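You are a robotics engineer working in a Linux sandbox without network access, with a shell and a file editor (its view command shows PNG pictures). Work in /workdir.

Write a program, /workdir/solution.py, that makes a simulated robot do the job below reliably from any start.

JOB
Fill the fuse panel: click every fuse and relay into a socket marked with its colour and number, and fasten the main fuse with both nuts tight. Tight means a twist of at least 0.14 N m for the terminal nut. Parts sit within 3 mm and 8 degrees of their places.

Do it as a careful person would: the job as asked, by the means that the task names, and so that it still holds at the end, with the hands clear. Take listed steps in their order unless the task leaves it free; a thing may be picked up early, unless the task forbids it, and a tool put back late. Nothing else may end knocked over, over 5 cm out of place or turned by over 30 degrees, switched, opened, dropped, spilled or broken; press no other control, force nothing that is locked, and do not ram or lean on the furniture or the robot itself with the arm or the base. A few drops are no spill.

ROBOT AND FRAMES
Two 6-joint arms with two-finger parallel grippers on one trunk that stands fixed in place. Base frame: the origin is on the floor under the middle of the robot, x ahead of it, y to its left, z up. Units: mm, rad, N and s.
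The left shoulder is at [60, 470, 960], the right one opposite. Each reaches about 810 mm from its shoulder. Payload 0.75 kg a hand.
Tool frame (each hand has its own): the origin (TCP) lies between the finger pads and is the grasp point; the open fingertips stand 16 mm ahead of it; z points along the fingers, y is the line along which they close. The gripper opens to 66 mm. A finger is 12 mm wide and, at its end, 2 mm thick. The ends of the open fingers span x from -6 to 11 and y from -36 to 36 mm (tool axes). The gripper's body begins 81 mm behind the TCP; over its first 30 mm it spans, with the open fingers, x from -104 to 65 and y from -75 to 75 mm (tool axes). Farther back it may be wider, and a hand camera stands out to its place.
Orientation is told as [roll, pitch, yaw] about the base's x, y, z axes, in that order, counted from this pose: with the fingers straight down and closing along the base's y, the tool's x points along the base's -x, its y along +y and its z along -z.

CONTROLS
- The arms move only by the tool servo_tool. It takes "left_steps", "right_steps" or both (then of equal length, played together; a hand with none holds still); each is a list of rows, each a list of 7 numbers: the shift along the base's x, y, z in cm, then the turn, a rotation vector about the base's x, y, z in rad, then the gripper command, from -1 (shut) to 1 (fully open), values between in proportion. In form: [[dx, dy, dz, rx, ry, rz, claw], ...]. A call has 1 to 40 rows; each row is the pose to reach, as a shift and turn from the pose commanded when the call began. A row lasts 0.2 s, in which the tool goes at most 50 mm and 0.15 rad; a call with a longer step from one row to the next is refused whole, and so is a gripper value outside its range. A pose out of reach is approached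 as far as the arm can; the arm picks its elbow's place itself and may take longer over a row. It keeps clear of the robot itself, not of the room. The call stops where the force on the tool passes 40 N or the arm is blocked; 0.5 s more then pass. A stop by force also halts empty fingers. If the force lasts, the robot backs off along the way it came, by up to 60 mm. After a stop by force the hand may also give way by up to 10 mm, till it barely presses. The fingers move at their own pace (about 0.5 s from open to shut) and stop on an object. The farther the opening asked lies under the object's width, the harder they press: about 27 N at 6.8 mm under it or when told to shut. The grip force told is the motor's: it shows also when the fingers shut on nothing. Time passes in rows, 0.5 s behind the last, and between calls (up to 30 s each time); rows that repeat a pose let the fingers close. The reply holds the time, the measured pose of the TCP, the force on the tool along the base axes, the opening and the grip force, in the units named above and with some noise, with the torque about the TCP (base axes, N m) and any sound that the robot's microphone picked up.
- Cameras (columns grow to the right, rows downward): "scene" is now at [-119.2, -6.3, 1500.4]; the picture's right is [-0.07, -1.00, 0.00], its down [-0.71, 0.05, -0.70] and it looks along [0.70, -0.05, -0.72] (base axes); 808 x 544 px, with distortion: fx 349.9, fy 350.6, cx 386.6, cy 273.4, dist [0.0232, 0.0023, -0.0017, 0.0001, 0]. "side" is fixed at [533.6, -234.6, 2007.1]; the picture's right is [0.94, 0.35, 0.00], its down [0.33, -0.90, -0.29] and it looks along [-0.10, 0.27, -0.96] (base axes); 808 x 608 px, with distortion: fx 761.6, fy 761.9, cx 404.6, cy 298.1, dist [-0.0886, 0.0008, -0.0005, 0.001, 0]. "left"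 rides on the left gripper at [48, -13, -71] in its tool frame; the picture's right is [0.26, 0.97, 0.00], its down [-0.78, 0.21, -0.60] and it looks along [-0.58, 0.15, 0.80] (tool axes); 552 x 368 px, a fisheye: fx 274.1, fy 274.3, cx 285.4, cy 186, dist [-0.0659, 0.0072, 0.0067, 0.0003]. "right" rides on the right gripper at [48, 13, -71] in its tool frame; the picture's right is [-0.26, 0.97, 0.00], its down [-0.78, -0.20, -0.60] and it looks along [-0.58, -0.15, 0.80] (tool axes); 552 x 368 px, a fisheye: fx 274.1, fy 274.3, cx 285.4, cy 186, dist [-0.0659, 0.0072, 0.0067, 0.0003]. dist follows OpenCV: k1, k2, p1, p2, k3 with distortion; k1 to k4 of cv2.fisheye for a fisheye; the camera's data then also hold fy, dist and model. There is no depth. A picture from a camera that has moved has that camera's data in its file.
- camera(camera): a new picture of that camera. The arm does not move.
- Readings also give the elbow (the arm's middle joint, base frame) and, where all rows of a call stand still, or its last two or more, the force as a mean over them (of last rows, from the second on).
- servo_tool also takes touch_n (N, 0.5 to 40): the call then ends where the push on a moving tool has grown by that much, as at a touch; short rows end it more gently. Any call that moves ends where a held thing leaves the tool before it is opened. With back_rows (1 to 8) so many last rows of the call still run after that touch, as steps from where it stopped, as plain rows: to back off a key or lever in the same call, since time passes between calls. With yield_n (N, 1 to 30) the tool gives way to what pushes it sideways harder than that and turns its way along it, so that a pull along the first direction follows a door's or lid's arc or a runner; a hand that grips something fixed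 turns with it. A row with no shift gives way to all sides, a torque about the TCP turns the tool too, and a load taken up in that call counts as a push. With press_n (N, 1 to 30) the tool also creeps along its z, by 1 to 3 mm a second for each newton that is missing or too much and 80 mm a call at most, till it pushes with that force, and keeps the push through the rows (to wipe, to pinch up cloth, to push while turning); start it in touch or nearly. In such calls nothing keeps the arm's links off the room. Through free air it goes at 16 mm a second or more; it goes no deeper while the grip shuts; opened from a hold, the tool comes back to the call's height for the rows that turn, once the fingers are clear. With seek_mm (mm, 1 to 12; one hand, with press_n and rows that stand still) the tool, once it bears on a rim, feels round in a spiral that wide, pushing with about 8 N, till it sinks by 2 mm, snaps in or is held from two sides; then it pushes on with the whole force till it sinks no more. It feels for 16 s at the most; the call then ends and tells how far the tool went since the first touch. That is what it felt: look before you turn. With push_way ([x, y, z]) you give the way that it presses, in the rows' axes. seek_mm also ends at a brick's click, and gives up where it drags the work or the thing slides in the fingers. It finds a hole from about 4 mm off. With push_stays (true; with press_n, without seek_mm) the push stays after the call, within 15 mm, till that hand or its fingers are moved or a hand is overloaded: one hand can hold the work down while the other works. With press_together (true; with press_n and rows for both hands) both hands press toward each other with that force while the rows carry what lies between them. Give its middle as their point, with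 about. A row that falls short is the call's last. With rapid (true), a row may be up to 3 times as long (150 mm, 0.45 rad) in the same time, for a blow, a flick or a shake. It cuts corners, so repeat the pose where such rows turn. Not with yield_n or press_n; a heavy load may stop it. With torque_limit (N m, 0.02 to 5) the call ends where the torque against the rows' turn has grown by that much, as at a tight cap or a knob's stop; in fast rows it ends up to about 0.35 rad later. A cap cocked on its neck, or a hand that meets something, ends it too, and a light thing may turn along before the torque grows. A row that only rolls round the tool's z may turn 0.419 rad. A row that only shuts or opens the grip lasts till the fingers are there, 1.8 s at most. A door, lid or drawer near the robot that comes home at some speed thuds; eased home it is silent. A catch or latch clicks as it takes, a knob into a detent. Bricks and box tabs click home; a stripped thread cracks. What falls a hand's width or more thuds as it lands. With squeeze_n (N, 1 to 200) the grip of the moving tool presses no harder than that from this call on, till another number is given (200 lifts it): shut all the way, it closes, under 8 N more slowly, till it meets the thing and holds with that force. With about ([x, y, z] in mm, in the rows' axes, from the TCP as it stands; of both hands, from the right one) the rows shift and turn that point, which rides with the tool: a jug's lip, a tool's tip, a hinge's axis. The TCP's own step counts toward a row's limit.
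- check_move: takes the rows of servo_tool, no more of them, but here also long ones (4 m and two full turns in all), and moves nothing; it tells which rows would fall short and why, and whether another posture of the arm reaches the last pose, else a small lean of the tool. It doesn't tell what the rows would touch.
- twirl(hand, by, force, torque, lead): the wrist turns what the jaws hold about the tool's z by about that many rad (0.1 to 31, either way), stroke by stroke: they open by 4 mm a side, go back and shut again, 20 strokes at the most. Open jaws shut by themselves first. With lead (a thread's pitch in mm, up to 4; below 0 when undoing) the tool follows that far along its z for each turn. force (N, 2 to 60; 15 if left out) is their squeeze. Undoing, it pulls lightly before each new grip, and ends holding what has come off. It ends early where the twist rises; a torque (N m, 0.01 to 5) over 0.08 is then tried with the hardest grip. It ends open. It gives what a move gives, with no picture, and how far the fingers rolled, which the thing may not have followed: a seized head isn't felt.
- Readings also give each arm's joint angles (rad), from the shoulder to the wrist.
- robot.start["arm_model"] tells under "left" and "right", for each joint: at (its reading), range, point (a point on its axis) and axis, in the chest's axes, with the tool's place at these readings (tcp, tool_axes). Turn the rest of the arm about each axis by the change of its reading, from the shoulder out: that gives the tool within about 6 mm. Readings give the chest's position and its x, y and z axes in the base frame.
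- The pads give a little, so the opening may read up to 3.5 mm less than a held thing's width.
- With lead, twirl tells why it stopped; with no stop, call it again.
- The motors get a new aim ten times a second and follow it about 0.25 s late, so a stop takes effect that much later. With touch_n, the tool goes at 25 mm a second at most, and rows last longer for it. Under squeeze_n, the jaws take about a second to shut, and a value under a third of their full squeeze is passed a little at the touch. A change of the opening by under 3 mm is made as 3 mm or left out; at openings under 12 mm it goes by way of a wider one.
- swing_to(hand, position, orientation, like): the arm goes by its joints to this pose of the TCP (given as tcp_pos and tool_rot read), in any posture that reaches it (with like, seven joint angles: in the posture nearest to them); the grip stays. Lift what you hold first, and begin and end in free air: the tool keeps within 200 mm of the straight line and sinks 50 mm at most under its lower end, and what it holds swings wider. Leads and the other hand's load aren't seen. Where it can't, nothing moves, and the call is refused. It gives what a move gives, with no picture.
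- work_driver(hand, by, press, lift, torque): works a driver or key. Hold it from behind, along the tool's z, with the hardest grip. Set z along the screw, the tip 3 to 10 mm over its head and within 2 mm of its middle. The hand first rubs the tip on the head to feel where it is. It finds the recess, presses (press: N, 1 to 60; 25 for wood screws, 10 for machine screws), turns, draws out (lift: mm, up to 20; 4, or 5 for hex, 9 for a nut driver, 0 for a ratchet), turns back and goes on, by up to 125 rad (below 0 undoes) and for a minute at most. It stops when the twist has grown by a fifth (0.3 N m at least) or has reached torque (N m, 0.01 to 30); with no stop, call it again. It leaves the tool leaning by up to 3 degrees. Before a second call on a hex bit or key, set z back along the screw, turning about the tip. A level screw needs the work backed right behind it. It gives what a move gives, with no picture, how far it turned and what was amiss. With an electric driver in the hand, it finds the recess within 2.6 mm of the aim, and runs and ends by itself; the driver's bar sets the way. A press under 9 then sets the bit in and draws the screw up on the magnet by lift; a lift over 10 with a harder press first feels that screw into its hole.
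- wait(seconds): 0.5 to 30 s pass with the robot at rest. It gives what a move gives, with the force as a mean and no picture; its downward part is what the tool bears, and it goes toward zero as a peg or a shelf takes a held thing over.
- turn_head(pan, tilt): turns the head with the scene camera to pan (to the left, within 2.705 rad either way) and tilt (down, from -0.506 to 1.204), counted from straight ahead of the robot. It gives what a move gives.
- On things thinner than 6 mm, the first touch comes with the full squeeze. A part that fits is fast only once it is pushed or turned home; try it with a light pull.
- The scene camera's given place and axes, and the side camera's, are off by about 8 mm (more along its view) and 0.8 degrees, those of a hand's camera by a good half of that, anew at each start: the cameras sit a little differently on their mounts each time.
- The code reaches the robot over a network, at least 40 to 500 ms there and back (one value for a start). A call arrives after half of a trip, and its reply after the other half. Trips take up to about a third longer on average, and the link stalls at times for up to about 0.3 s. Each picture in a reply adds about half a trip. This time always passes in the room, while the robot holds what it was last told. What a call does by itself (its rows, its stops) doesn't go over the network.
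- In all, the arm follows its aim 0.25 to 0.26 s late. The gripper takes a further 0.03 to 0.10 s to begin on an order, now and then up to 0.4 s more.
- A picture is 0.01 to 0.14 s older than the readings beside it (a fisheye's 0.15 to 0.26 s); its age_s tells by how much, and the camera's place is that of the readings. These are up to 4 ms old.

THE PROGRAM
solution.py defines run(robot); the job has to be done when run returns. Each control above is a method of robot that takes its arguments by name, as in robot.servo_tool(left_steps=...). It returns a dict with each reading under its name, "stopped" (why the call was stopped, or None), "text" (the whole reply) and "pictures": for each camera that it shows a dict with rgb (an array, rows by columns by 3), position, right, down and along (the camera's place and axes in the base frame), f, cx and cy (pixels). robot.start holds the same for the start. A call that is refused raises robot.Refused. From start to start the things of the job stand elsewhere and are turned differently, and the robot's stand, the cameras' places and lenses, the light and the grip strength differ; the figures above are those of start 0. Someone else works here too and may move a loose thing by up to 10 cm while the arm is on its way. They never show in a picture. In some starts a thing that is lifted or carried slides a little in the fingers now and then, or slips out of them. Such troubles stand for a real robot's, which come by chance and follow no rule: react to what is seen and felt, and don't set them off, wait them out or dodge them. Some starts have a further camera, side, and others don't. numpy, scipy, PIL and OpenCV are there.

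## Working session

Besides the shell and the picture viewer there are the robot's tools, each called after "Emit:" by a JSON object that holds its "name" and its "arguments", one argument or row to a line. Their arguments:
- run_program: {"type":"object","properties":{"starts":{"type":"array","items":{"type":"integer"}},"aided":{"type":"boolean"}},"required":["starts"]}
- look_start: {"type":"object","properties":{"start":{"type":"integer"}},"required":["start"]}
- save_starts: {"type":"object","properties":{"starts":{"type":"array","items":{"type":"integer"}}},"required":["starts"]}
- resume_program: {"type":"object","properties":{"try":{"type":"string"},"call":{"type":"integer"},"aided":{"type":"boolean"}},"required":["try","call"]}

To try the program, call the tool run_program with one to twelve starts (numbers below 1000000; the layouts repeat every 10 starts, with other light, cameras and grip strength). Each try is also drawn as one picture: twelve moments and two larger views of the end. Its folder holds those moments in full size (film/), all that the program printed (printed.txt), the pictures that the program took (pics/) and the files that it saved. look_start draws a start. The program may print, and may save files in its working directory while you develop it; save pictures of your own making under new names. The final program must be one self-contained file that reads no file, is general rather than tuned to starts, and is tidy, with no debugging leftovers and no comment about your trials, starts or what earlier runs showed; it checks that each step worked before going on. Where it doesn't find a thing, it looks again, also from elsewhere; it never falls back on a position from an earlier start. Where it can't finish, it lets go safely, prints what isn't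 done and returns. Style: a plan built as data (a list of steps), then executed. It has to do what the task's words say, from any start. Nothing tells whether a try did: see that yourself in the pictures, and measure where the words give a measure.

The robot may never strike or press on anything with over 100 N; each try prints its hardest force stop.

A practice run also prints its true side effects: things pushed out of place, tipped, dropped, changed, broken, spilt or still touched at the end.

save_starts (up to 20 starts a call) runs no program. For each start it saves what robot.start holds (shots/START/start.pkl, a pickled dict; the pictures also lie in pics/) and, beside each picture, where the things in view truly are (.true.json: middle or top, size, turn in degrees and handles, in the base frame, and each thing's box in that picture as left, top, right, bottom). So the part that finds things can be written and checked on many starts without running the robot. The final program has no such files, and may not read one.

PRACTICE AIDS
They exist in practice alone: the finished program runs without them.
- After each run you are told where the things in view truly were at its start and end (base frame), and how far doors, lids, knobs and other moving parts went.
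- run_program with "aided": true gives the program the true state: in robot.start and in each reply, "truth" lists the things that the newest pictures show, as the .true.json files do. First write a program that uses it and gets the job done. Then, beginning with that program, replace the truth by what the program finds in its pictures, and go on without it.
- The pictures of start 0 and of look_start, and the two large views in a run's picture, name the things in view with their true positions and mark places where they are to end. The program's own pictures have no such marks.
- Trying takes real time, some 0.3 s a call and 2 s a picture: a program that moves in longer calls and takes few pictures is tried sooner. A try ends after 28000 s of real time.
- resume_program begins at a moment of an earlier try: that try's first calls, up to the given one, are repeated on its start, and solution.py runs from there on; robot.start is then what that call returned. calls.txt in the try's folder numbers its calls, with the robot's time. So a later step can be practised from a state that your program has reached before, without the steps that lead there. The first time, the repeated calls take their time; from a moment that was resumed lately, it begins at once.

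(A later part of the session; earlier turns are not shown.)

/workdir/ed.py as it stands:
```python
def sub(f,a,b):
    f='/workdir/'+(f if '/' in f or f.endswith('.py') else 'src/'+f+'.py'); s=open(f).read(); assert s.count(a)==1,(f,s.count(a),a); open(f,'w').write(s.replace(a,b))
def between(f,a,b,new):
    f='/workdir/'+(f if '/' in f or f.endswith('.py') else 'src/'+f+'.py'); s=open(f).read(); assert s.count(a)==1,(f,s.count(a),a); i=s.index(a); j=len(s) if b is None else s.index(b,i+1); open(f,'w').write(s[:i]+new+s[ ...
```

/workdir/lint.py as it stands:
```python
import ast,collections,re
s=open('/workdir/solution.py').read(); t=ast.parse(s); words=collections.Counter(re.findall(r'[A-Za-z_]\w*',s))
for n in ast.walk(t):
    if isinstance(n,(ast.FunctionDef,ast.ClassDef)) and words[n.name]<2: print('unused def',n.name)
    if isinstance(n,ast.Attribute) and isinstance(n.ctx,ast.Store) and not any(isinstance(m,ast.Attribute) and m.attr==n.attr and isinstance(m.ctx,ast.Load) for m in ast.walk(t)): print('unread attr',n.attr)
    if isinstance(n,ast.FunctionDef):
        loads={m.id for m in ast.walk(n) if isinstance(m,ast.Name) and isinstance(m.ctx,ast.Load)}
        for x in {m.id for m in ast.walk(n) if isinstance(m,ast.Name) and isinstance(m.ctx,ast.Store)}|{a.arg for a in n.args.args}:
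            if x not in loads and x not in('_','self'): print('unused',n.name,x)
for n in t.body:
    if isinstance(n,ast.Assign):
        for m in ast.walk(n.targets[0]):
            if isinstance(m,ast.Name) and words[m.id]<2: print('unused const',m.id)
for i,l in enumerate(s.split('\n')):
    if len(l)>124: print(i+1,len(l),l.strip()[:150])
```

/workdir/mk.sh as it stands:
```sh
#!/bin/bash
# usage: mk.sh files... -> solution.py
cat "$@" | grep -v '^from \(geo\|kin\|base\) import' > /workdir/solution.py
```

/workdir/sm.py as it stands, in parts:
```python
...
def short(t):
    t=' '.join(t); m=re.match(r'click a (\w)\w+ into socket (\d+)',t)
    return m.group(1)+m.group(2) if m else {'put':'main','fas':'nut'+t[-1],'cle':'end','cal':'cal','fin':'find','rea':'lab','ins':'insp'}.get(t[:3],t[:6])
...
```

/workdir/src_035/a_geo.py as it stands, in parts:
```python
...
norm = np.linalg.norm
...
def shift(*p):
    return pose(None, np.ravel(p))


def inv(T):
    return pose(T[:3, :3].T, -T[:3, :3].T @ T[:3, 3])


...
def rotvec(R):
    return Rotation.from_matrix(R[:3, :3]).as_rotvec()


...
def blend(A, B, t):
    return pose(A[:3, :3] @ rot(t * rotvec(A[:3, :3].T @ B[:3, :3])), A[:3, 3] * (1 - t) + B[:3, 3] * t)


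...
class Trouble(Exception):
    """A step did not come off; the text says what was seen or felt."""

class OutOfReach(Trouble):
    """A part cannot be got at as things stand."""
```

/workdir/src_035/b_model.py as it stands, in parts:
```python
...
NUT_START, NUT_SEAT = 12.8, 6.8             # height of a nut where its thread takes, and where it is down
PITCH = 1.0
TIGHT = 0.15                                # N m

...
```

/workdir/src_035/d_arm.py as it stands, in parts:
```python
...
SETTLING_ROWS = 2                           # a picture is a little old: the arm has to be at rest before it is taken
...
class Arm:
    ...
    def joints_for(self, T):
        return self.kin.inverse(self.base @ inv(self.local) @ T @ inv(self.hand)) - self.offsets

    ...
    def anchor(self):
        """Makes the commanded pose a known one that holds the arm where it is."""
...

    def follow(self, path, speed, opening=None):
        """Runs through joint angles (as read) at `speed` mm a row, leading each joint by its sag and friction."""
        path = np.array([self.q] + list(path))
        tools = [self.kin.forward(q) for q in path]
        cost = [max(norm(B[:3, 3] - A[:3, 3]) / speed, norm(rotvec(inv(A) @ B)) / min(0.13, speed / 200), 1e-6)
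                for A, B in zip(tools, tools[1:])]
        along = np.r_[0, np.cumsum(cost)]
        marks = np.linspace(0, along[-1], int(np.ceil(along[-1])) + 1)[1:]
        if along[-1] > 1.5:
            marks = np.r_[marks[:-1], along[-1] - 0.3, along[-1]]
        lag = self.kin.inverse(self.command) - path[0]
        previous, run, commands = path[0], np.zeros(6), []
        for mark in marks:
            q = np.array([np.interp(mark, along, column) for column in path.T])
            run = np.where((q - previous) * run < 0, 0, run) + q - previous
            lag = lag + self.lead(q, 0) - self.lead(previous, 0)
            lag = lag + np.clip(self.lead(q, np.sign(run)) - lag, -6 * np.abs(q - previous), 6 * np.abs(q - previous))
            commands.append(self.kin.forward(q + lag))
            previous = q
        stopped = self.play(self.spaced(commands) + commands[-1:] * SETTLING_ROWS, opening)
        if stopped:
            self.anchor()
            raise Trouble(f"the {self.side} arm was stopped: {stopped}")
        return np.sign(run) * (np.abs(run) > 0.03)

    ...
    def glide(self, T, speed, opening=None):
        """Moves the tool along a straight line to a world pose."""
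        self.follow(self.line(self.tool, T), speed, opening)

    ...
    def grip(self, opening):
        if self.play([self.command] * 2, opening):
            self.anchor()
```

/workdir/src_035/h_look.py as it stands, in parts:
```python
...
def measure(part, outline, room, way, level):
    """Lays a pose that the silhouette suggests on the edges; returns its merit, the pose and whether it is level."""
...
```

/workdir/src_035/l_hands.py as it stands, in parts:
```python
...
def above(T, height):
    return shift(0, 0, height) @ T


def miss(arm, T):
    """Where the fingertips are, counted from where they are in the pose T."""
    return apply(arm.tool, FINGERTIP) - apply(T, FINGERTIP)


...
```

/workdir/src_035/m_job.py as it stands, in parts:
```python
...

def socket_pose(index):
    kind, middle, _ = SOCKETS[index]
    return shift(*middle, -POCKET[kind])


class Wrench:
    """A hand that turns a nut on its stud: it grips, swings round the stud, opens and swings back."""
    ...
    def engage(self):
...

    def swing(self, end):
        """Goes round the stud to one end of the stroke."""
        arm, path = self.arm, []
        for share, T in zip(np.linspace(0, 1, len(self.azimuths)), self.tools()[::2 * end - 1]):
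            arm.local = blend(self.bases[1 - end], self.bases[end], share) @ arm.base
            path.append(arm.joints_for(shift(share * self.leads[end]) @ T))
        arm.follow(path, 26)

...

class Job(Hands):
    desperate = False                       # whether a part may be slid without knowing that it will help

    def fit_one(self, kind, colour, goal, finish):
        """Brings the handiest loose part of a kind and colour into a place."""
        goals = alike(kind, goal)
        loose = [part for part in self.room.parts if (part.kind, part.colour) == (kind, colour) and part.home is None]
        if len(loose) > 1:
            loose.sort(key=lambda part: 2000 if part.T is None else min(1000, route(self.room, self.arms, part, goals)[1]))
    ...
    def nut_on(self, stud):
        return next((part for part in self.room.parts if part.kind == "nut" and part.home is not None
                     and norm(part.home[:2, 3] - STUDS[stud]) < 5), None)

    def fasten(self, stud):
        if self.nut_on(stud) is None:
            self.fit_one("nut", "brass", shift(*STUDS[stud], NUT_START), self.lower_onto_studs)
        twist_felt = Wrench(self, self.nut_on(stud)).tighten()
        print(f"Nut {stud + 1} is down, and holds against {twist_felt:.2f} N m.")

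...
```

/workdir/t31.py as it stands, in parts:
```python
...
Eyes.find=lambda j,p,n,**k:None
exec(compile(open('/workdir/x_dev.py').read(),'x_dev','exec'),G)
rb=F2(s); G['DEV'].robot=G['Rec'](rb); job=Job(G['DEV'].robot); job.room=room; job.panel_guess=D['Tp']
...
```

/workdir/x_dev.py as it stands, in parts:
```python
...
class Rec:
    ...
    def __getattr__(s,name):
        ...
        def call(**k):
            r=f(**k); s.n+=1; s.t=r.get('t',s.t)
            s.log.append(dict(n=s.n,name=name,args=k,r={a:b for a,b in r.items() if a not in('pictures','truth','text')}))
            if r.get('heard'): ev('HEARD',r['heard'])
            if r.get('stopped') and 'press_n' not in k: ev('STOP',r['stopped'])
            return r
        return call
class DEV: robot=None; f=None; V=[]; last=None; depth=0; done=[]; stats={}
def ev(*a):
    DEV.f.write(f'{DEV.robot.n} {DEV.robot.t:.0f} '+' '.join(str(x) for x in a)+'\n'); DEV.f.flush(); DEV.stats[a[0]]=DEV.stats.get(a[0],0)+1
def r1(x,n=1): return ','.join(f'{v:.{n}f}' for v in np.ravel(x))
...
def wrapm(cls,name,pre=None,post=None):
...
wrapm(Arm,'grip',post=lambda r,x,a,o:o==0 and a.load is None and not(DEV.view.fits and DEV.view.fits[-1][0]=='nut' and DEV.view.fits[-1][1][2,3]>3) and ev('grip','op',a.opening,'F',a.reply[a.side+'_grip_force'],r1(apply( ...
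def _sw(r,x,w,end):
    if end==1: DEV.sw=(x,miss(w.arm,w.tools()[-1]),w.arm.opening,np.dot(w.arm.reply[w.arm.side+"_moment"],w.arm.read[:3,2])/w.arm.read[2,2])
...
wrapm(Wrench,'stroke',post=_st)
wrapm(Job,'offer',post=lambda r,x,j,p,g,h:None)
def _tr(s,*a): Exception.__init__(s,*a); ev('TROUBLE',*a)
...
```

```bash
cd /workdir; python3 - <<'E'
from ed import *
sub('a_geo','''class OutOfReach(Trouble):
    """A part cannot be got at as things stand."""
''','''class OutOfReach(Trouble):
    """A part cannot be got at as things stand."""


class Stalled(Trouble):
    """A turn has ended at the torque that was set for it."""
''')
sub('b_model','TIGHT = 0.15                                # N m','TIGHT = 0.16                                # N m: the twist asked for, with some to spare')
sub('d_arm','def follow(self, path, speed, opening=None):','def follow(self, path, speed, opening=None, **options):')
sub('d_arm','''commands[-1:] * SETTLING_ROWS, opening)
        if stopped:
            self.anchor()
            raise Trouble(f"the {self.side} arm was stopped: {stopped}")''','''commands[-1:] * SETTLING_ROWS, opening, **options)
        if stopped:
            self.anchor()
            raise (Stalled if "torque grew" in stopped else Trouble)(f"the {self.side} arm was stopped: {stopped}")''')
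sub('m_job','''def socket_pose(index):''','''BRISK, SLOW = 26, 7                         # paces of a swing round a stud, in the measure of Arm.follow


def socket_pose(index):''')
between('m_job','    def swing(self, end):','class Job(Hands):','''    def swing(self, end, pace=BRISK, **options):
        """Goes round the stud to one end of the stroke, from wherever in it the hand is."""
        arm, path, tools = self.arm, [], self.tools()[::2 * end - 1]
        here = np.argmin([norm(rotvec(inv(arm.tool) @ T)) for T in tools])
        for share, T in zip(np.linspace(0, 1, len(tools))[here:], tools[here:]):
            arm.local = blend(self.bases[1 - end], self.bases[end], share) @ arm.base
            path.append(arm.joints_for(shift(share * self.leads[end]) @ T))
        arm.follow(path, pace, **options)

    def correct(self, end):
        """Learns from where a swing with open fingers has ended; a hand on the nut tells nothing of its lag."""
        self.leads[end] = np.clip(self.leads[end] - 0.6 * miss(self.arm, self.tools()[-end]), -5, 5)

    def swing_back(self, looking):
        self.swing(0)
        if looking:
            self.measure(0)
        self.correct(0)

    def rehearse(self):
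        """A stroke with open fingers, which centres both of its ends on the nut."""
        self.swing(1)
        self.measure(1)
        self.correct(1)
        self.swing_back(True)

    def stroke(self, looking, pace=BRISK, **options):
        """One clockwise swing with the nut gripped, and the way back; returns whether the twist has cut it short."""
        arm, stalled = self.arm, False
        for _ in range(6):
            if norm(miss(arm, self.tools()[0])) > 3:
                self.rehearse()
        arm.grip(0)
        if not 15 < arm.opening < 26:
            raise Trouble(f"the fingers closed to {arm.opening:.0f} mm on the nut")
        try:
            self.swing(1, pace, **options)
        except Stalled:
            stalled = True
        arm.grip(self.opening)
        if looking and not stalled:
            self.measure(1)
        self.swing_back(looking)
        return stalled

    def run_down(self):
        """Turns the nut till it is at its seat and has gone no lower for over a turn."""
        per_turn = 2 * np.pi / abs(self.azimuths[-1] - self.azimuths[0])
        due = per_turn * max(0.0, self.nut.home[2, 3] - NUT_SEAT) / PITCH
        lap, heights = int(1.3 * per_turn), []
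        for count in range(int(due) + 3 * lap + 5):
            heights.append(self.nut.home[2, 3] - NUT_SEAT)
            if len(heights) > due + lap and heights[-1] < 1.2 and heights[-lap] - heights[-1] < PITCH / 2:
                return
            self.stroke(count % round(0.5 + per_turn / 4) == 0)
        raise Trouble("the nut does not go down")

    def tighten(self):
        """Runs the nut down, sees that it bears the twist twice over, and ends with all that the grip can give."""
        self.engage()
        for _ in range(3):
            self.rehearse()
        self.run_down()
        stalls = itertools.accumulate(self.stroke(True, SLOW, torque_limit=TIGHT) for _ in range(12))
        if 2 not in stalls:
            raise Trouble("the nut does not come tight")
        for _ in range(3):
            self.stroke(False, SLOW)
        self.arm.glide(above(self.arm.tool, 25), 8)


''')
sub('m_job','''        twist_felt = Wrench(self, self.nut_on(stud)).tighten()
        print(f"Nut {stud + 1} is down, and holds against {twist_felt:.2f} N m.")''','''        Wrench(self, self.nut_on(stud)).tighten()
        print(f"Nut {stud + 1} is down, and has borne a twist of over {TIGHT} N m.")''')
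E
cp x_dev.py x_dev_035.py; python3 - <<'E'
from ed import *
between('x_dev.py','def _sw(r,x,w,end):',"wrapm(Job,'offer'",'''def _sw(r,x,w,end,*a,**k):
    if end==1: DEV.sw=(x,miss(w.arm,w.tools()[-1]),w.arm.opening,np.dot(w.arm.reply[w.arm.side+"_moment"],w.arm.read[:3,2])/w.arm.read[2,2])
def _st(r,x,w,*a,**k):
    f=[f for f in DEV.view.fits if f[0]=='nut']; x,e,op,tw=DEV.sw
    ev('stroke','z%.1f'%w.nut.home[2,3],'%d/%d'%f[-1][2:] if f else '-','tw%.2f'%tw,'op',op,'start',r1(x),'end',r1(e),'lead',r1(w.leads,0),'p%d/%d'%DEV.view.pf[:2],a[1:],k,r)
wrapm(Wrench,'swing',pre=lambda w,*a,**k:miss(w.arm,w.tools()[0]),post=_sw)
wrapm(Wrench,'stroke',post=_st); wrapm(Wrench,'rehearse',post=_st)
''')
sub('t31.py',"        return r\n    def swing_to","        if 'torque_limit' in k: r['stopped']='stopped in row 3 (left hand): the torque grew by the amount asked; the commanded pose is now the measured one'\n        return r\n    def swing_to")
E
cat dev.py | head -20; ./mk.sh src/*.py; python3 lint.py; time python3 t31.py 1 | tail -5; tail -22 /tmp/fk/ev.txt | cut -c1-170
```

```text
import pickle, json, glob, sys, time
for _f in sorted(glob.glob('/workdir/src/[a-y]_*.py')): exec(compile(open(_f).read(),_f,'exec'))
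np.set_printoptions(suppress=True,linewidth=180)
def save(n,im): cv2.imwrite(f'/workdir/v/{n}.png',np.ascontiguousarray(np.clip(np.nan_to_num(im),0,255).astype(np.uint8)[...,::-1] if im.ndim==3 else im))
def grid(ims,n):
    ims=[np.clip(np.nan_to_num(i),0,255).astype(np.uint8) for i in ims]; h=max(i.shape[0] for i in ims); w=max(i.shape[1] for i in ims)
    ims=[np.pad(i,((0,h-i.shape[0]),(0,w-i.shape[1]),(0,0))) for i in ims]
    while len(ims)%n: ims.append(ims[0]*0)
    return np.vstack([np.hstack(ims[i:i+n]) for i in range(0,len(ims),n)])
def start(s): return pickle.load(open(f'/workdir/shots/{s}/start.pkl','rb'))
def loadpic(path):
    p=json.load(open(path+'.json')); p['rgb']=cv2.imread(path+'.png')[...,::-1].copy(); return p
class FakeRobot:
    def __init__(s,n): s.start=start(n)
def fat(d):
    v=View.__new__(View); v.__dict__.update(d); v.raw=v.__dict__.pop("rgb")
    r,c=np.indices(v.rgb.shape[:2]); v.bare=np.hypot(c-v.c[0],r-v.c[1])>.99*v.f[0] if v.fisheye else np.zeros(r.shape,bool); v.hidden=v.bare.copy(); v.likeness={}; return v
def loadarm(s,h,state):
    a=Arm(FakeRobot(s if s<20 else s%10),h); a.__dict__.update(state); return a
def load(run,s):
Nut 1 is down, and has borne a twist of over 0.16 N m.
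Nut 2 is down, and has borne a twist of over 0.16 N m.
329 MB 26 steps 1748 s 49 real {'press': 20, 'STOP': 4, 'TROUBLE': 4}
831 1590 stroke z6.8 100/100 tw0.30 op 18.8 start 0.0,0.0,-0.0 end -0.0,0.0,-0.3 lead -0,-0,-0,-0,-0,-0 p300/300 () {} False
835 1599 stroke z6.8 100/100 tw0.30 op 18.8 start -0.0,-0.0,-0.0 end -0.0,0.0,-0.3 lead -0,-0,-0,-0,-0,-0 p300/300 () {} False
841 1607 stroke z6.8 100/100 tw0.30 op 18.8 start 0.0,-0.0,-0.0 end -0.0,0.0,-0.3 lead -0,-0,-0,-0,-0,-0 p300/300 () {} False
845 1616 stroke z6.8 100/100 tw0.30 op 18.8 start 0.0,0.0,-0.0 end -0.0,-0.0,-0.3 lead -0,-0,-0,-0,-0,-0 p300/300 () {} False
851 1624 stroke z6.8 100/100 tw0.30 op 18.8 start 0.0,-0.0,-0.0 end -0.0,-0.0,-0.3 lead -0,-0,-0,-0,-0,-0 p300/300 () {} False
855 1632 stroke z6.8 100/100 tw0.30 op 18.8 start -0.0,-0.0,-0.0 end -0.0,-0.0,-0.3 lead -0,-0,-0,-0,-0,-0 p300/300 () {} False
861 1641 stroke z6.8 100/100 tw0.30 op 18.8 start -0.0,-0.0,-0.0 end -0.0,-0.0,-0.3 lead -0,-0,-0,-0,-0,-0 p300/300 () {} False
865 1649 stroke z6.8 100/100 tw0.30 op 18.8 start 0.0,-0.0,-0.0 end -0.0,-0.0,-0.3 lead -0,-0,-0,-0,-0,-0 p300/300 () {} False
871 1658 stroke z6.8 100/100 tw0.30 op 18.8 start -0.0,0.0,-0.0 end -0.0,0.0,-0.3 lead -0,-0,-0,-0,-0,-0 p300/300 () {} False
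875 1666 stroke z6.8 100/100 tw0.30 op 18.8 start 0.0,0.0,-0.0 end -0.0,-0.0,-0.3 lead -0,-0,-0,-0,-0,-0 p300/300 () {} False
881 1674 stroke z6.8 100/100 tw0.30 op 18.8 start 0.0,-0.0,-0.0 end -0.0,-0.0,-0.3 lead -0,-0,-0,-0,-0,-0 p300/300 () {} False
885 1683 stroke z6.8 100/100 tw0.30 op 18.8 start 0.0,0.0,-0.0 end -0.0,-0.0,-0.3 lead -0,-0,-0,-0,-0,-0 p300/300 () {} False
887 1690 STOP stopped in row 3 (left hand): the torque grew by the amount asked; the commanded pose is now the measured one
888 1690 TROUBLE the left arm was stopped: stopped in row 3 (left hand): the torque grew by the amount asked; the commanded pose is now the measured one
891 1694 stroke z6.8 100/100 tw0.30 op 18.8 start 0.0,0.0,-0.0 end -0.0,-0.0,-0.3 lead -0,0,-0,-0,-0,-0 p300/300 (7,) {'torque_limit': 0.16} True
893 1702 STOP stopped in row 3 (left hand): the torque grew by the amount asked; the commanded pose is now the measured one
894 1702 TROUBLE the left arm was stopped: stopped in row 3 (left hand): the torque grew by the amount asked; the commanded pose is now the measured one
897 1706 stroke z6.8 100/100 tw0.30 op 18.8 start 0.0,0.0,-0.0 end -0.0,-0.0,-0.3 lead -0,-0,-0,-0,-0,-0 p300/300 (7,) {'torque_limit': 0.16} True
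901 1718 stroke z6.8 100/100 tw0.30 op 18.8 start -0.0,0.0,-0.0 end -0.0,0.0,-0.3 lead -0,0,-0,-0,-0,-0 p300/300 (7,) {} False
905 1730 stroke z6.8 100/100 tw0.30 op 18.8 start -0.0,-0.0,-0.0 end -0.0,0.0,-0.3 lead -0,-0,-0,-0,-0,-0 p300/300 (7,) {} False
909 1742 stroke z6.8 100/100 tw0.30 op 18.8 start -0.0,0.0,-0.0 end -0.0,0.0,-0.3 lead -0,-0,-0,-0,-0,-0 p300/300 (7,) {} False
910 1744 STEP clear the hands away
real	0m50.725s
user	0m55.786s
sys	0m0.944s
```

```bash
cd /workdir; nproc; for d in runs/03[45]_start*; do echo "$d $(tail -1 $d/printed.txt | cut -c1-45) first $(stat -c %y $d/c0.pkl | cut -c12-19) last $(stat -c %y $d/film.png | cut -c12-19) $(stat -c %y $d/ev.txt | cut -c12-19)"; done; tail -3 runs/035_start81/calls.txt | cut -c1-300; ./mk.sh src/*.py; python3 lint.py; cp -r src src_038; cp solution.py final_038.py; grep -n "open(\|pickle\|imwrite\|print(" solution.py; df -h /workdir | tail -1
```

```text
2
runs/034_start70 307 MB 26 steps 3079 s 3858 real {'press': 30 first 18:42:07 last 00:00:00 19:46:23
runs/034_start71 411 MB 22 steps 5416 s 5231 real {'press': 26 first 18:42:42 last 00:00:00 20:09:53
runs/034_start73 315 MB 26 steps 3753 s 4326 real {'press': 29 first 18:42:07 last 00:00:00 19:54:10
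runs/034_start75 414 MB 26 steps 3742 s 4831 real {'press': 42 first 18:42:07 last 00:00:00 20:02:36
runs/034_start77 449 MB 26 steps 2991 s 3568 real {'press': 31 first 18:42:40 last 00:00:00 19:42:07
runs/034_start78 434 MB 26 steps 2790 s 3533 real {'press': 29 first 18:42:10 last 00:00:00 19:41:02
runs/035_start81 472 MB 26 steps 2674 s 3972 real {'press': 32 first 20:23:24 last 00:00:00 21:29:33
runs/035_start82 348 MB 26 steps 2792 s 4182 real {'TRACKFAIL' first 20:23:25 last 00:00:00 21:33:04
runs/035_start83 325 MB 26 steps 3790 s 5565 real {'press': 32 first 20:23:24 last 00:00:00 21:56:06
runs/035_start85 406 MB 26 steps 2924 s 4020 real {'press': 31 first 20:24:03 last 00:00:00 21:30:59
runs/035_start86 401 MB 26 steps 2923 s 4233 real {'TRACKFAIL' first 20:23:58 last 00:00:00 21:34:28
runs/035_start89 436 MB 26 steps 2755 s 3735 real {'press': 24 first 20:23:24 last 00:00:00 21:25:36
1240 2667.5 s servo_tool
1241 2669.6 s servo_tool
1242 2673.9 s servo_tool
2358:        print(f"Nut {stud + 1} is down, and has borne a twist of over {TIGHT} N m.")
2411:        print(f"Not done: {text} ({reason}).")
/dev/vda        252G  8.3G   73G  11% /
```

Emit:
{"name": "run_program", "arguments": {
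  "starts": [93,90,91,94,95,97]
}}

```text
start 93: the program ran to its end; ended at 3709 s after 1738 calls; force stops 0; side effects: none; picture: runs/038_start93/film.png
truly, at the start (base frame, mm): main fuse middle [545.0, 200.0, 826.0], turned -15.0 degrees; green blade fuse middle [544.0, 320.0, 804.0], turned 163.0 degrees; yellow blade fuse middle [456.0, 181.0, 804.0], turned -27.0 degrees; blue blade fuse middle [500.0, 318.0, 804.0], turned -25.0 degrees; orange blade fuse middle [458.0, 110.0, 804.0], turned 118.0 degrees; yellow blade fuse middle [702.0, 108.0, 804.0], turned -55.0 degrees; red blade fuse middle [553.0, 411.0, 804.0], turned -49.0 degrees; green blade fuse middle [646.0, 382.0, 804.0], turned -88.0 degrees; orange blade fuse middle [589.0, 331.0, 804.0], turned -46.0 degrees; pink cartridge fuse middle [553.0, -159.0, 819.0], turned -93.0 degrees; yellow cartridge fuse middle [602.0, -257.0, 819.0], turned -93.0 degrees; green cartridge fuse middle [497.0, -204.0, 819.0], turned -93.0 degrees; pink cartridge fuse middle [548.0, -255.0, 819.0], turned -93.0 degrees; red cartridge fuse middle [607.0, -161.0, 819.0], turned -93.0 degrees; black relay middle [494.0, -252.0, 825.0], turned -93.0 degrees; white relay middle [604.0, -209.0, 825.0], turned -93.0 degrees
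truly, at the end (base frame, mm): main fuse middle [582.0, -44.0, 840.0], turned 88.0 degrees; green blade fuse middle [530.0, 136.0, 828.0], turned -91.0 degrees; yellow blade fuse middle [529.0, 20.0, 828.0], turned -92.0 degrees; blue blade fuse middle [529.0, 78.0, 828.0], turned -91.0 degrees; orange blade fuse middle [527.0, -67.0, 828.0], turned 89.0 degrees; yellow blade fuse middle [530.0, 107.0, 828.0], turned -92.0 degrees; red blade fuse middle [528.0, -9.0, 828.0], turned -91.0 degrees; green blade fuse middle [528.0, -38.0, 828.0], turned -91.0 degrees; orange blade fuse middle [529.0, 49.0, 828.0], turned -91.0 degrees; pink cartridge fuse middle [586.0, 138.0, 832.0], turned -91.0 degrees; yellow cartridge fuse middle [585.0, 109.0, 832.0], turned -91.0 degrees; green cartridge fuse middle [585.0, 80.0, 832.0], turned -91.0 degrees; pink cartridge fuse middle [584.0, 51.0, 832.0], turned -91.0 degrees; red cartridge fuse middle [584.0, 22.0, 832.0], turned -90.0 degrees; black relay middle [635.0, -48.0, 831.0], turned -90.0 degrees; white relay middle [636.0, 60.0, 832.0], turned -91.0 degrees
Nut 1 is down, and has borne a twist of over 0.16 N m.
Nut 2 is down, and has borne a twist of over 0.16 N m.

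start 90: the program ran to its end; ended at 2819 s after 1394 calls; force stops 0; side effects: none; picture: runs/038_start90/film.png
truly, at the start (base frame, mm): main fuse middle [488.0, 298.0, 826.0], turned 145.0 degrees; green blade fuse middle [675.0, 359.0, 804.0], turned 88.0 degrees; yellow blade fuse middle [423.0, 370.0, 804.0], turned -26.0 degrees; blue blade fuse middle [625.0, 398.0, 804.0], turned 40.0 degrees; orange blade fuse middle [415.0, 210.0, 804.0], turned -41.0 degrees; yellow blade fuse middle [636.0, 201.0, 804.0], turned -175.0 degrees; red blade fuse middle [680.0, 122.0, 804.0], turned -163.0 degrees; green blade fuse middle [556.0, 459.0, 804.0], turned 11.0 degrees; orange blade fuse middle [553.0, 384.0, 804.0], turned 108.0 degrees; pink cartridge fuse middle [514.0, -87.0, 819.0], turned -97.0 degrees; yellow cartridge fuse middle [556.0, -189.0, 819.0], turned -97.0 degrees; green cartridge fuse middle [455.0, -129.0, 819.0], turned -97.0 degrees; pink cartridge fuse middle [503.0, -183.0, 819.0], turned -97.0 degrees; red cartridge fuse middle [567.0, -93.0, 819.0], turned -97.0 degrees; black relay middle [449.0, -176.0, 825.0], turned -97.0 degrees; white relay middle [562.0, -141.0, 825.0], turned -97.0 degrees
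truly, at the end (base frame, mm): main fuse middle [532.0, 7.0, 840.0], turned -89.0 degrees; green blade fuse middle [480.0, 186.0, 828.0], turned -90.0 degrees; yellow blade fuse middle [479.0, 70.0, 828.0], turned -90.0 degrees; blue blade fuse middle [480.0, 128.0, 828.0], turned -90.0 degrees; orange blade fuse middle [479.0, 99.0, 828.0], turned -90.0 degrees; yellow blade fuse middle [480.0, 157.0, 828.0], turned 90.0 degrees; red blade fuse middle [479.0, 41.0, 828.0], turned -90.0 degrees; green blade fuse middle [479.0, 12.0, 828.0], turned -91.0 degrees; orange blade fuse middle [479.0, -17.0, 828.0], turned -90.0 degrees; pink cartridge fuse middle [535.0, 101.0, 832.0], turned -90.0 degrees; yellow cartridge fuse middle [535.0, 159.0, 833.0], turned -91.0 degrees; green cartridge fuse middle [535.0, 130.0, 832.0], turned -92.0 degrees; pink cartridge fuse middle [535.0, 188.0, 832.0], turned -91.0 degrees; red cartridge fuse middle [535.0, 72.0, 832.0], turned -91.0 degrees; black relay middle [586.0, 3.0, 831.0], turned -90.0 degrees; white relay middle [587.0, 111.0, 831.0], turned -90.0 degrees
Nut 1 is down, and has borne a twist of over 0.16 N m.
Nut 2 is down, and has borne a twist of over 0.16 N m.

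start 91: the program ran to its end; ended at 2459 s after 1171 calls; force stops 0; side effects: none; picture: runs/038_start91/film.png
truly, at the start (base frame, mm): main fuse middle [600.0, 379.0, 821.0], turned 1.0 degrees; green blade fuse middle [363.0, 236.0, 804.0], turned 35.0 degrees; yellow blade fuse middle [522.0, 490.0, 804.0], turned 170.0 degrees; blue blade fuse middle [536.0, 434.0, 804.0], turned 33.0 degrees; orange blade fuse middle [353.0, 279.0, 804.0], turned 100.0 degrees; yellow blade fuse middle [465.0, 481.0, 804.0], turned -7.0 degrees; red blade fuse middle [625.0, 430.0, 804.0], turned -64.0 degrees; green blade fuse middle [391.0, 519.0, 804.0], turned 133.0 degrees; orange blade fuse middle [619.0, 220.0, 804.0], turned -150.0 degrees; pink cartridge fuse middle [496.0, -53.0, 819.0], turned -80.0 degrees; yellow cartridge fuse middle [566.0, -138.0, 819.0], turned -80.0 degrees; green cartridge fuse middle [451.0, -109.0, 819.0], turned -80.0 degrees; pink cartridge fuse middle [512.0, -147.0, 819.0], turned -80.0 degrees; red cartridge fuse middle [550.0, -44.0, 819.0], turned -80.0 degrees; black relay middle [459.0, -156.0, 825.0], turned -80.0 degrees; white relay middle [558.0, -91.0, 825.0], turned -80.0 degrees
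truly, at the end (base frame, mm): main fuse middle [483.0, 57.0, 840.0], turned -92.0 degrees; green blade fuse middle [431.0, 236.0, 828.0], turned -90.0 degrees; yellow blade fuse middle [430.0, 207.0, 828.0], turned -90.0 degrees; blue blade fuse middle [430.0, 178.0, 828.0], turned -90.0 degrees; orange blade fuse middle [429.0, 33.0, 828.0], turned 90.0 degrees; yellow blade fuse middle [430.0, 120.0, 828.0], turned -90.0 degrees; red blade fuse middle [430.0, 91.0, 828.0], turned -90.0 degrees; green blade fuse middle [429.0, 62.0, 828.0], turned -90.0 degrees; orange blade fuse middle [430.0, 149.0, 828.0], turned -90.0 degrees; pink cartridge fuse middle [485.0, 152.0, 832.0], turned -89.0 degrees; yellow cartridge fuse middle [486.0, 210.0, 832.0], turned -90.0 degrees; green cartridge fuse middle [485.0, 181.0, 832.0], turned -89.0 degrees; pink cartridge fuse middle [486.0, 239.0, 832.0], turned -89.0 degrees; red cartridge fuse middle [485.0, 123.0, 832.0], turned -90.0 degrees; black relay middle [537.0, 53.0, 832.0], turned 90.0 degrees; white relay middle [537.0, 161.0, 831.0], turned -90.0 degrees
Nut 1 is down, and has borne a twist of over 0.16 N m.
Nut 2 is down, and has borne a twist of over 0.16 N m.

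start 94: the program ran to its end; ended at 2598 s after 1175 calls; force stops 0; side effects: none; picture: runs/038_start94/film.png
truly, at the start (base frame, mm): main fuse middle [568.0, 294.0, 826.0], turned 160.0 degrees; green blade fuse middle [609.0, 225.0, 804.0], turned -152.0 degrees; yellow blade fuse middle [627.0, 367.0, 804.0], turned -180.0 degrees; blue blade fuse middle [478.0, 451.0, 804.0], turned 49.0 degrees; orange blade fuse middle [591.0, 465.0, 804.0], turned -88.0 degrees; yellow blade fuse middle [607.0, 166.0, 804.0], turned 9.0 degrees; red blade fuse middle [427.0, 494.0, 804.0], turned 102.0 degrees; green blade fuse middle [360.0, 240.0, 804.0], turned 92.0 degrees; orange blade fuse middle [358.0, 400.0, 804.0], turned 75.0 degrees; pink cartridge fuse middle [474.0, -42.0, 819.0], turned -98.0 degrees; yellow cartridge fuse middle [514.0, -145.0, 819.0], turned -98.0 degrees; green cartridge fuse middle [413.0, -82.0, 819.0], turned -98.0 degrees; pink cartridge fuse middle [460.0, -137.0, 819.0], turned -98.0 degrees; red cartridge fuse middle [527.0, -50.0, 819.0], turned -98.0 degrees; black relay middle [407.0, -130.0, 825.0], turned -98.0 degrees; white relay middle [520.0, -98.0, 825.0], turned -98.0 degrees
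truly, at the end (base frame, mm): main fuse middle [482.0, 57.0, 840.0], turned 90.0 degrees; green blade fuse middle [431.0, 236.0, 828.0], turned -89.0 degrees; yellow blade fuse middle [430.0, 207.0, 828.0], turned -90.0 degrees; blue blade fuse middle [430.0, 178.0, 828.0], turned -91.0 degrees; orange blade fuse middle [430.0, 149.0, 828.0], turned -90.0 degrees; yellow blade fuse middle [430.0, 120.0, 828.0], turned -90.0 degrees; red blade fuse middle [430.0, 91.0, 828.0], turned -90.0 degrees; green blade fuse middle [429.0, 62.0, 828.0], turned -90.0 degrees; orange blade fuse middle [429.0, 33.0, 828.0], turned -90.0 degrees; pink cartridge fuse middle [485.0, 151.0, 832.0], turned -91.0 degrees; yellow cartridge fuse middle [486.0, 209.0, 832.0], turned -90.0 degrees; green cartridge fuse middle [485.0, 180.0, 832.0], turned -90.0 degrees; pink cartridge fuse middle [486.0, 238.0, 832.0], turned -90.0 degrees; red cartridge fuse middle [485.0, 122.0, 832.0], turned -90.0 degrees; black relay middle [538.0, 215.0, 831.0], turned -89.0 degrees; white relay middle [537.0, 161.0, 831.0], turned -90.0 degrees
Nut 1 is down, and has borne a twist of over 0.16 N m.
Nut 2 is down, and has borne a twist of over 0.16 N m.

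start 95: the program ran to its end; ended at 3737 s after 1742 calls; force stops 20, the hardest at 44 N; side effects: none; picture: runs/038_start95/film.png
truly, at the start (base frame, mm): main fuse middle [663.0, 322.0, 818.0], turned -161.0 degrees; green blade fuse middle [399.0, 217.0, 804.0], turned -52.0 degrees; yellow blade fuse middle [411.0, 294.0, 804.0], turned 134.0 degrees; blue blade fuse middle [537.0, 382.0, 804.0], turned -55.0 degrees; orange blade fuse middle [640.0, 384.0, 804.0], turned 56.0 degrees; yellow blade fuse middle [446.0, 464.0, 804.0], turned -109.0 degrees; red blade fuse middle [591.0, 467.0, 804.0], turned 169.0 degrees; green blade fuse middle [461.0, 397.0, 804.0], turned 46.0 degrees; orange blade fuse middle [459.0, 226.0, 808.0], turned -90.0 degrees; pink cartridge fuse middle [497.0, -92.0, 819.0], turned -83.0 degrees; yellow cartridge fuse middle [562.0, -181.0, 819.0], turned -83.0 degrees; green cartridge fuse middle [449.0, -146.0, 819.0], turned -83.0 degrees; pink cartridge fuse middle [509.0, -187.0, 819.0], turned -83.0 degrees; red cartridge fuse middle [551.0, -85.0, 819.0], turned -83.0 degrees; black relay middle [455.0, -193.0, 825.0], turned -83.0 degrees; white relay middle [557.0, -133.0, 825.0], turned -83.0 degrees
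truly, at the end (base frame, mm): main fuse middle [531.0, 7.0, 840.0], turned 89.0 degrees; green blade fuse middle [480.0, 186.0, 828.0], turned -90.0 degrees; yellow blade fuse middle [480.0, 157.0, 828.0], turned -91.0 degrees; blue blade fuse middle [480.0, 128.0, 828.0], turned -91.0 degrees; orange blade fuse middle [480.0, 99.0, 828.0], turned -90.0 degrees; yellow blade fuse middle [480.0, 70.0, 828.0], turned -90.0 degrees; red blade fuse middle [479.0, 41.0, 828.0], turned -90.0 degrees; green blade fuse middle [479.0, 12.0, 828.0], turned -90.0 degrees; orange blade fuse middle [479.0, -17.0, 828.0], turned -90.0 degrees; pink cartridge fuse middle [535.0, 101.0, 832.0], turned -91.0 degrees; yellow cartridge fuse middle [535.0, 159.0, 832.0], turned -90.0 degrees; green cartridge fuse middle [535.0, 130.0, 832.0], turned -90.0 degrees; pink cartridge fuse middle [536.0, 188.0, 832.0], turned 88.0 degrees; red cartridge fuse middle [535.0, 72.0, 832.0], turned -89.0 degrees; black relay middle [586.0, 2.0, 832.0], turned -91.0 degrees; white relay middle [587.0, 110.0, 831.0], turned -91.0 degrees
Nut 1 is down, and has borne a twist of over 0.16 N m.
Nut 2 is down, and has borne a twist of over 0.16 N m.

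start 97: the program ran to its end; ended at 2906 s after 1282 calls; force stops 0; side effects: none; picture: runs/038_start97/film.png
truly, at the start (base frame, mm): main fuse middle [610.0, 314.0, 818.0], turned -7.0 degrees; green blade fuse middle [588.0, 443.0, 804.0], turned -167.0 degrees; yellow blade fuse middle [627.0, 165.0, 804.0], turned 171.0 degrees; blue blade fuse middle [364.0, 408.0, 804.0], turned 118.0 degrees; orange blade fuse middle [518.0, 430.0, 804.0], turned 157.0 degrees; yellow blade fuse middle [390.0, 482.0, 804.0], turned 104.0 degrees; red blade fuse middle [530.0, 508.0, 804.0], turned -10.0 degrees; green blade fuse middle [626.0, 390.0, 804.0], turned 0.0 degrees; orange blade fuse middle [424.0, 276.0, 804.0], turned -33.0 degrees; pink cartridge fuse middle [538.0, -43.0, 819.0], turned -86.0 degrees; yellow cartridge fuse middle [600.0, -134.0, 819.0], turned -86.0 degrees; green cartridge fuse middle [488.0, -95.0, 819.0], turned -86.0 degrees; pink cartridge fuse middle [546.0, -138.0, 819.0], turned -86.0 degrees; red cartridge fuse middle [592.0, -38.0, 819.0], turned -86.0 degrees; black relay middle [492.0, -143.0, 825.0], turned -86.0 degrees; white relay middle [596.0, -86.0, 825.0], turned -86.0 degrees
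truly, at the end (base frame, mm): main fuse middle [482.0, 58.0, 840.0], turned -91.0 degrees; green blade fuse middle [430.0, 62.0, 828.0], turned -90.0 degrees; yellow blade fuse middle [431.0, 207.0, 828.0], turned -89.0 degrees; blue blade fuse middle [430.0, 178.0, 828.0], turned -90.0 degrees; orange blade fuse middle [429.0, 33.0, 828.0], turned -90.0 degrees; yellow blade fuse middle [430.0, 120.0, 828.0], turned -90.0 degrees; red blade fuse middle [429.0, 91.0, 828.0], turned -90.0 degrees; green blade fuse middle [430.0, 236.0, 828.0], turned -90.0 degrees; orange blade fuse middle [430.0, 149.0, 828.0], turned -90.0 degrees; pink cartridge fuse middle [486.0, 238.0, 832.0], turned -91.0 degrees; yellow cartridge fuse middle [486.0, 209.0, 832.0], turned -92.0 degrees; green cartridge fuse middle [485.0, 180.0, 832.0], turned -90.0 degrees; pink cartridge fuse middle [485.0, 151.0, 832.0], turned -90.0 degrees; red cartridge fuse middle [485.0, 122.0, 832.0], turned -91.0 degrees; black relay middle [537.0, 215.0, 831.0], turned -91.0 degrees; white relay middle [537.0, 161.0, 832.0], turned -90.0 degrees
Nut 1 is down, and has borne a twist of over 0.16 N m.
Nut 2 is down, and has borne a twist of over 0.16 N m.
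```

```bash
cd /workdir; grep -n -i "stop\|force" runs/038_start95/calls.txt | head -40; ls runs/038_start95 runs/038_start95/film; ls runs/038_start95/pics | wc -l; head -5 runs/038_start95/calls.txt; python3 - <<'E'
import cv2,glob,numpy as np
im=cv2.imread('runs/038_start95/film.png'); print(im.shape)
E
```

```text
runs/038_start95:
calls.txt
film
film.png
pics
printed.txt
solution.py

runs/038_start95/film:
00_0s.png
01_55s.png
02_170s.png
03_302s.png
04_600s.png
05_933s.png
06_1278s.png
07_1586s.png
08_2163s.png
09_2672s.png
10_3461s.png
11_3737s.png
828
1 0.9 s swing_to
2 3.7 s servo_tool
3 4.6 s swing_to
4 8.3 s servo_tool
5 8.4 s camera
(1000, 1280, 3)
```

View /workdir/runs/038_start95/film.png

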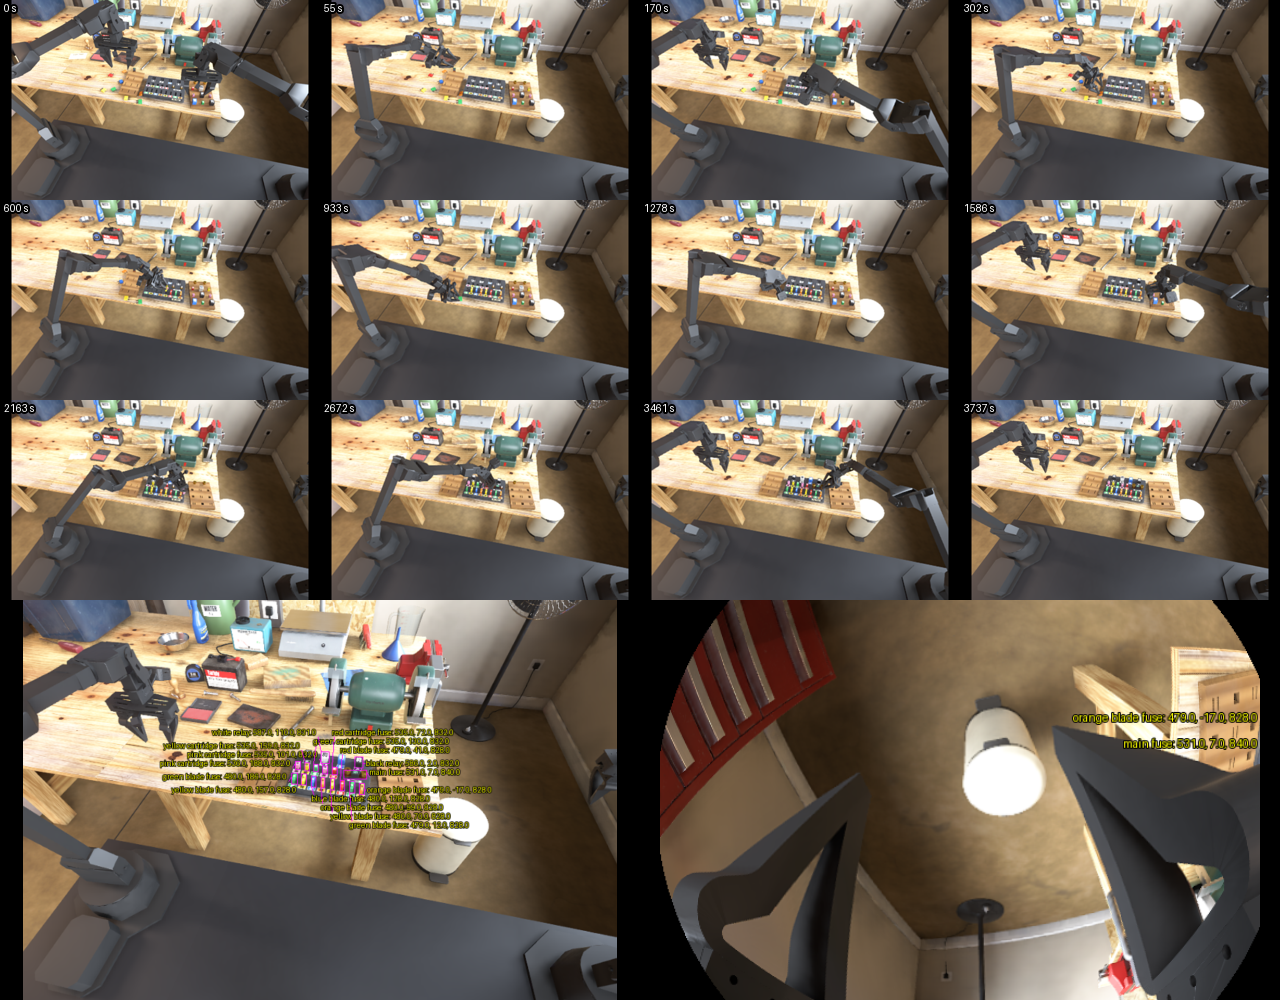

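```bash
cd /workdir; python3 - <<'E'
L=[l.split() for l in open('runs/038_start95/calls.txt')]
print(' '.join(f"{l[0]}@{float(l[1]):.0f}" for l in L if l[3]=='swing_to'))
L=[l.split() for l in open('runs/038_start90/calls.txt')]
print(' '.join(f"{l[0]}@{float(l[1]):.0f}" for l in L if l[3]=='swing_to'))
E
ls runs/038_start95/pics | head -8; ls runs/038_start95/pics | tail -4
```

```text
1@1 3@5 137@363 153@401 155@405 185@473 201@512 203@516 205@520 206@521 214@538 216@542 218@546 219@547 227@568 249@615 251@619 252@620 254@624 255@624 288@705 290@709 321@778 352@855 382@916 398@954 400@958 402@963 410@986 412@990 414@994 415@995 423@1026 425@1031 427@1035 428@1036 436@1067 438@1071 439@1072 441@1076 442@1076 468@1144 470@1148 472@1152 473@1153 481@1182 483@1187 484@1188 486@1192 487@1192 495@1213 497@1217 499@1221 500@1222 508@1250 510@1254 512@1258 513@1259 536@1319 538@1323 539@1324 541@1328 542@1329 550@1359 552@1363 554@1368 555@1368 563@1400 565@1404 567@1408 568@1408 593@1473 595@1477 628@1548 646@1586 662@1635 664@1639 697@1710 733@1794 766@1861 776@1883 807@1942 840@2007 872@2079 874@2083 933@2231 935@2236 937@2240 938@2241 946@2256 948@2260 950@2265 958@2285 960@2289 962@2294 963@2295 971@2310 973@2314 975@2318 983@2331 985@2335 987@2340 995@2353 997@2357 999@2361 1000@2362 1045@2454 1062@2505 1082@2553 1091@2579 1370@3084 1380@3097 1413@3191 1715@3683 1725@3695
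1@1 3@4 122@326 124@330 154@397 193@482 217@530 219@534 235@570 237@574 268@638 270@642 300@703 302@707 327@771 371@868 373@872 403@928 435@1002 437@1006 446@1017 454@1027 469@1059 471@1064 481@1086 514@1159 516@1163 551@1257 553@1261 586@1320 620@1407 654@1475 690@1556 700@1575 733@1645 750@1692 768@1740 1036@2226 1042@2232 1074@2303 1371@2771 1377@2777
000_left.json
000_left.png
000_right.json
000_right.png
000_scene.json
000_scene.png
000_side.json
000_side.png
990_left.json
990_left.png
993_left.json
993_left.png
```

```bash
cd /workdir; sed -n '196,232p' runs/038_start95/calls.txt | awk '{printf "%s@%s:%s ", $1,$2,substr($4,1,3)}'; echo; python3 - <<'E'
import cv2,glob,numpy as np,os
fs=sorted(glob.glob('runs/038_start95/pics/*_left.png'),key=lambda f:int(os.path.basename(f).split('_')[0]))
n=lambda f:int(os.path.basename(f).split('_')[0])
sel=[f for f in fs if 196<=n(f)<=230 or 476<=n(f)<=518][:20]
ims=[]
for f in sel:
    im=cv2.imread(f)[90:330,130:450].copy(); cv2.putText(im,str(n(f)),(4,18),0,.6,(0,255,255),2); ims.append(im)
while len(ims)%5: ims.append(ims[0]*0)
cv2.imwrite('v/s95.png',np.vstack([np.hstack(ims[i:i+5]) for i in range(0,len(ims),5)]))
E
```

```text
196@498.1:ser 197@499.5:ser 198@499.6:cam 199@501.9:ser 200@510.9:ser 201@511.7:swi 202@514.9:ser 203@515.9:swi 204@519.2:ser 205@520.0:swi 206@520.9:swi 207@523.3:ser 208@523.4:cam 209@525.1:ser 210@526.5:ser 211@526.7:cam 212@528.9:ser 213@537.4:ser 214@538.2:swi 215@541.5:ser 216@542.4:swi 217@545.6:ser 218@546.4:swi 219@547.3:swi 220@549.8:ser 221@549.9:cam 222@551.3:ser 223@552.7:ser 224@552.8:cam 225@555.1:ser 226@567.5:ser 227@568.4:swi 228@570.4:ser 229@570.5:cam 230@579.5:ser 231@580.9:ser 232@581.1:cam 
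```

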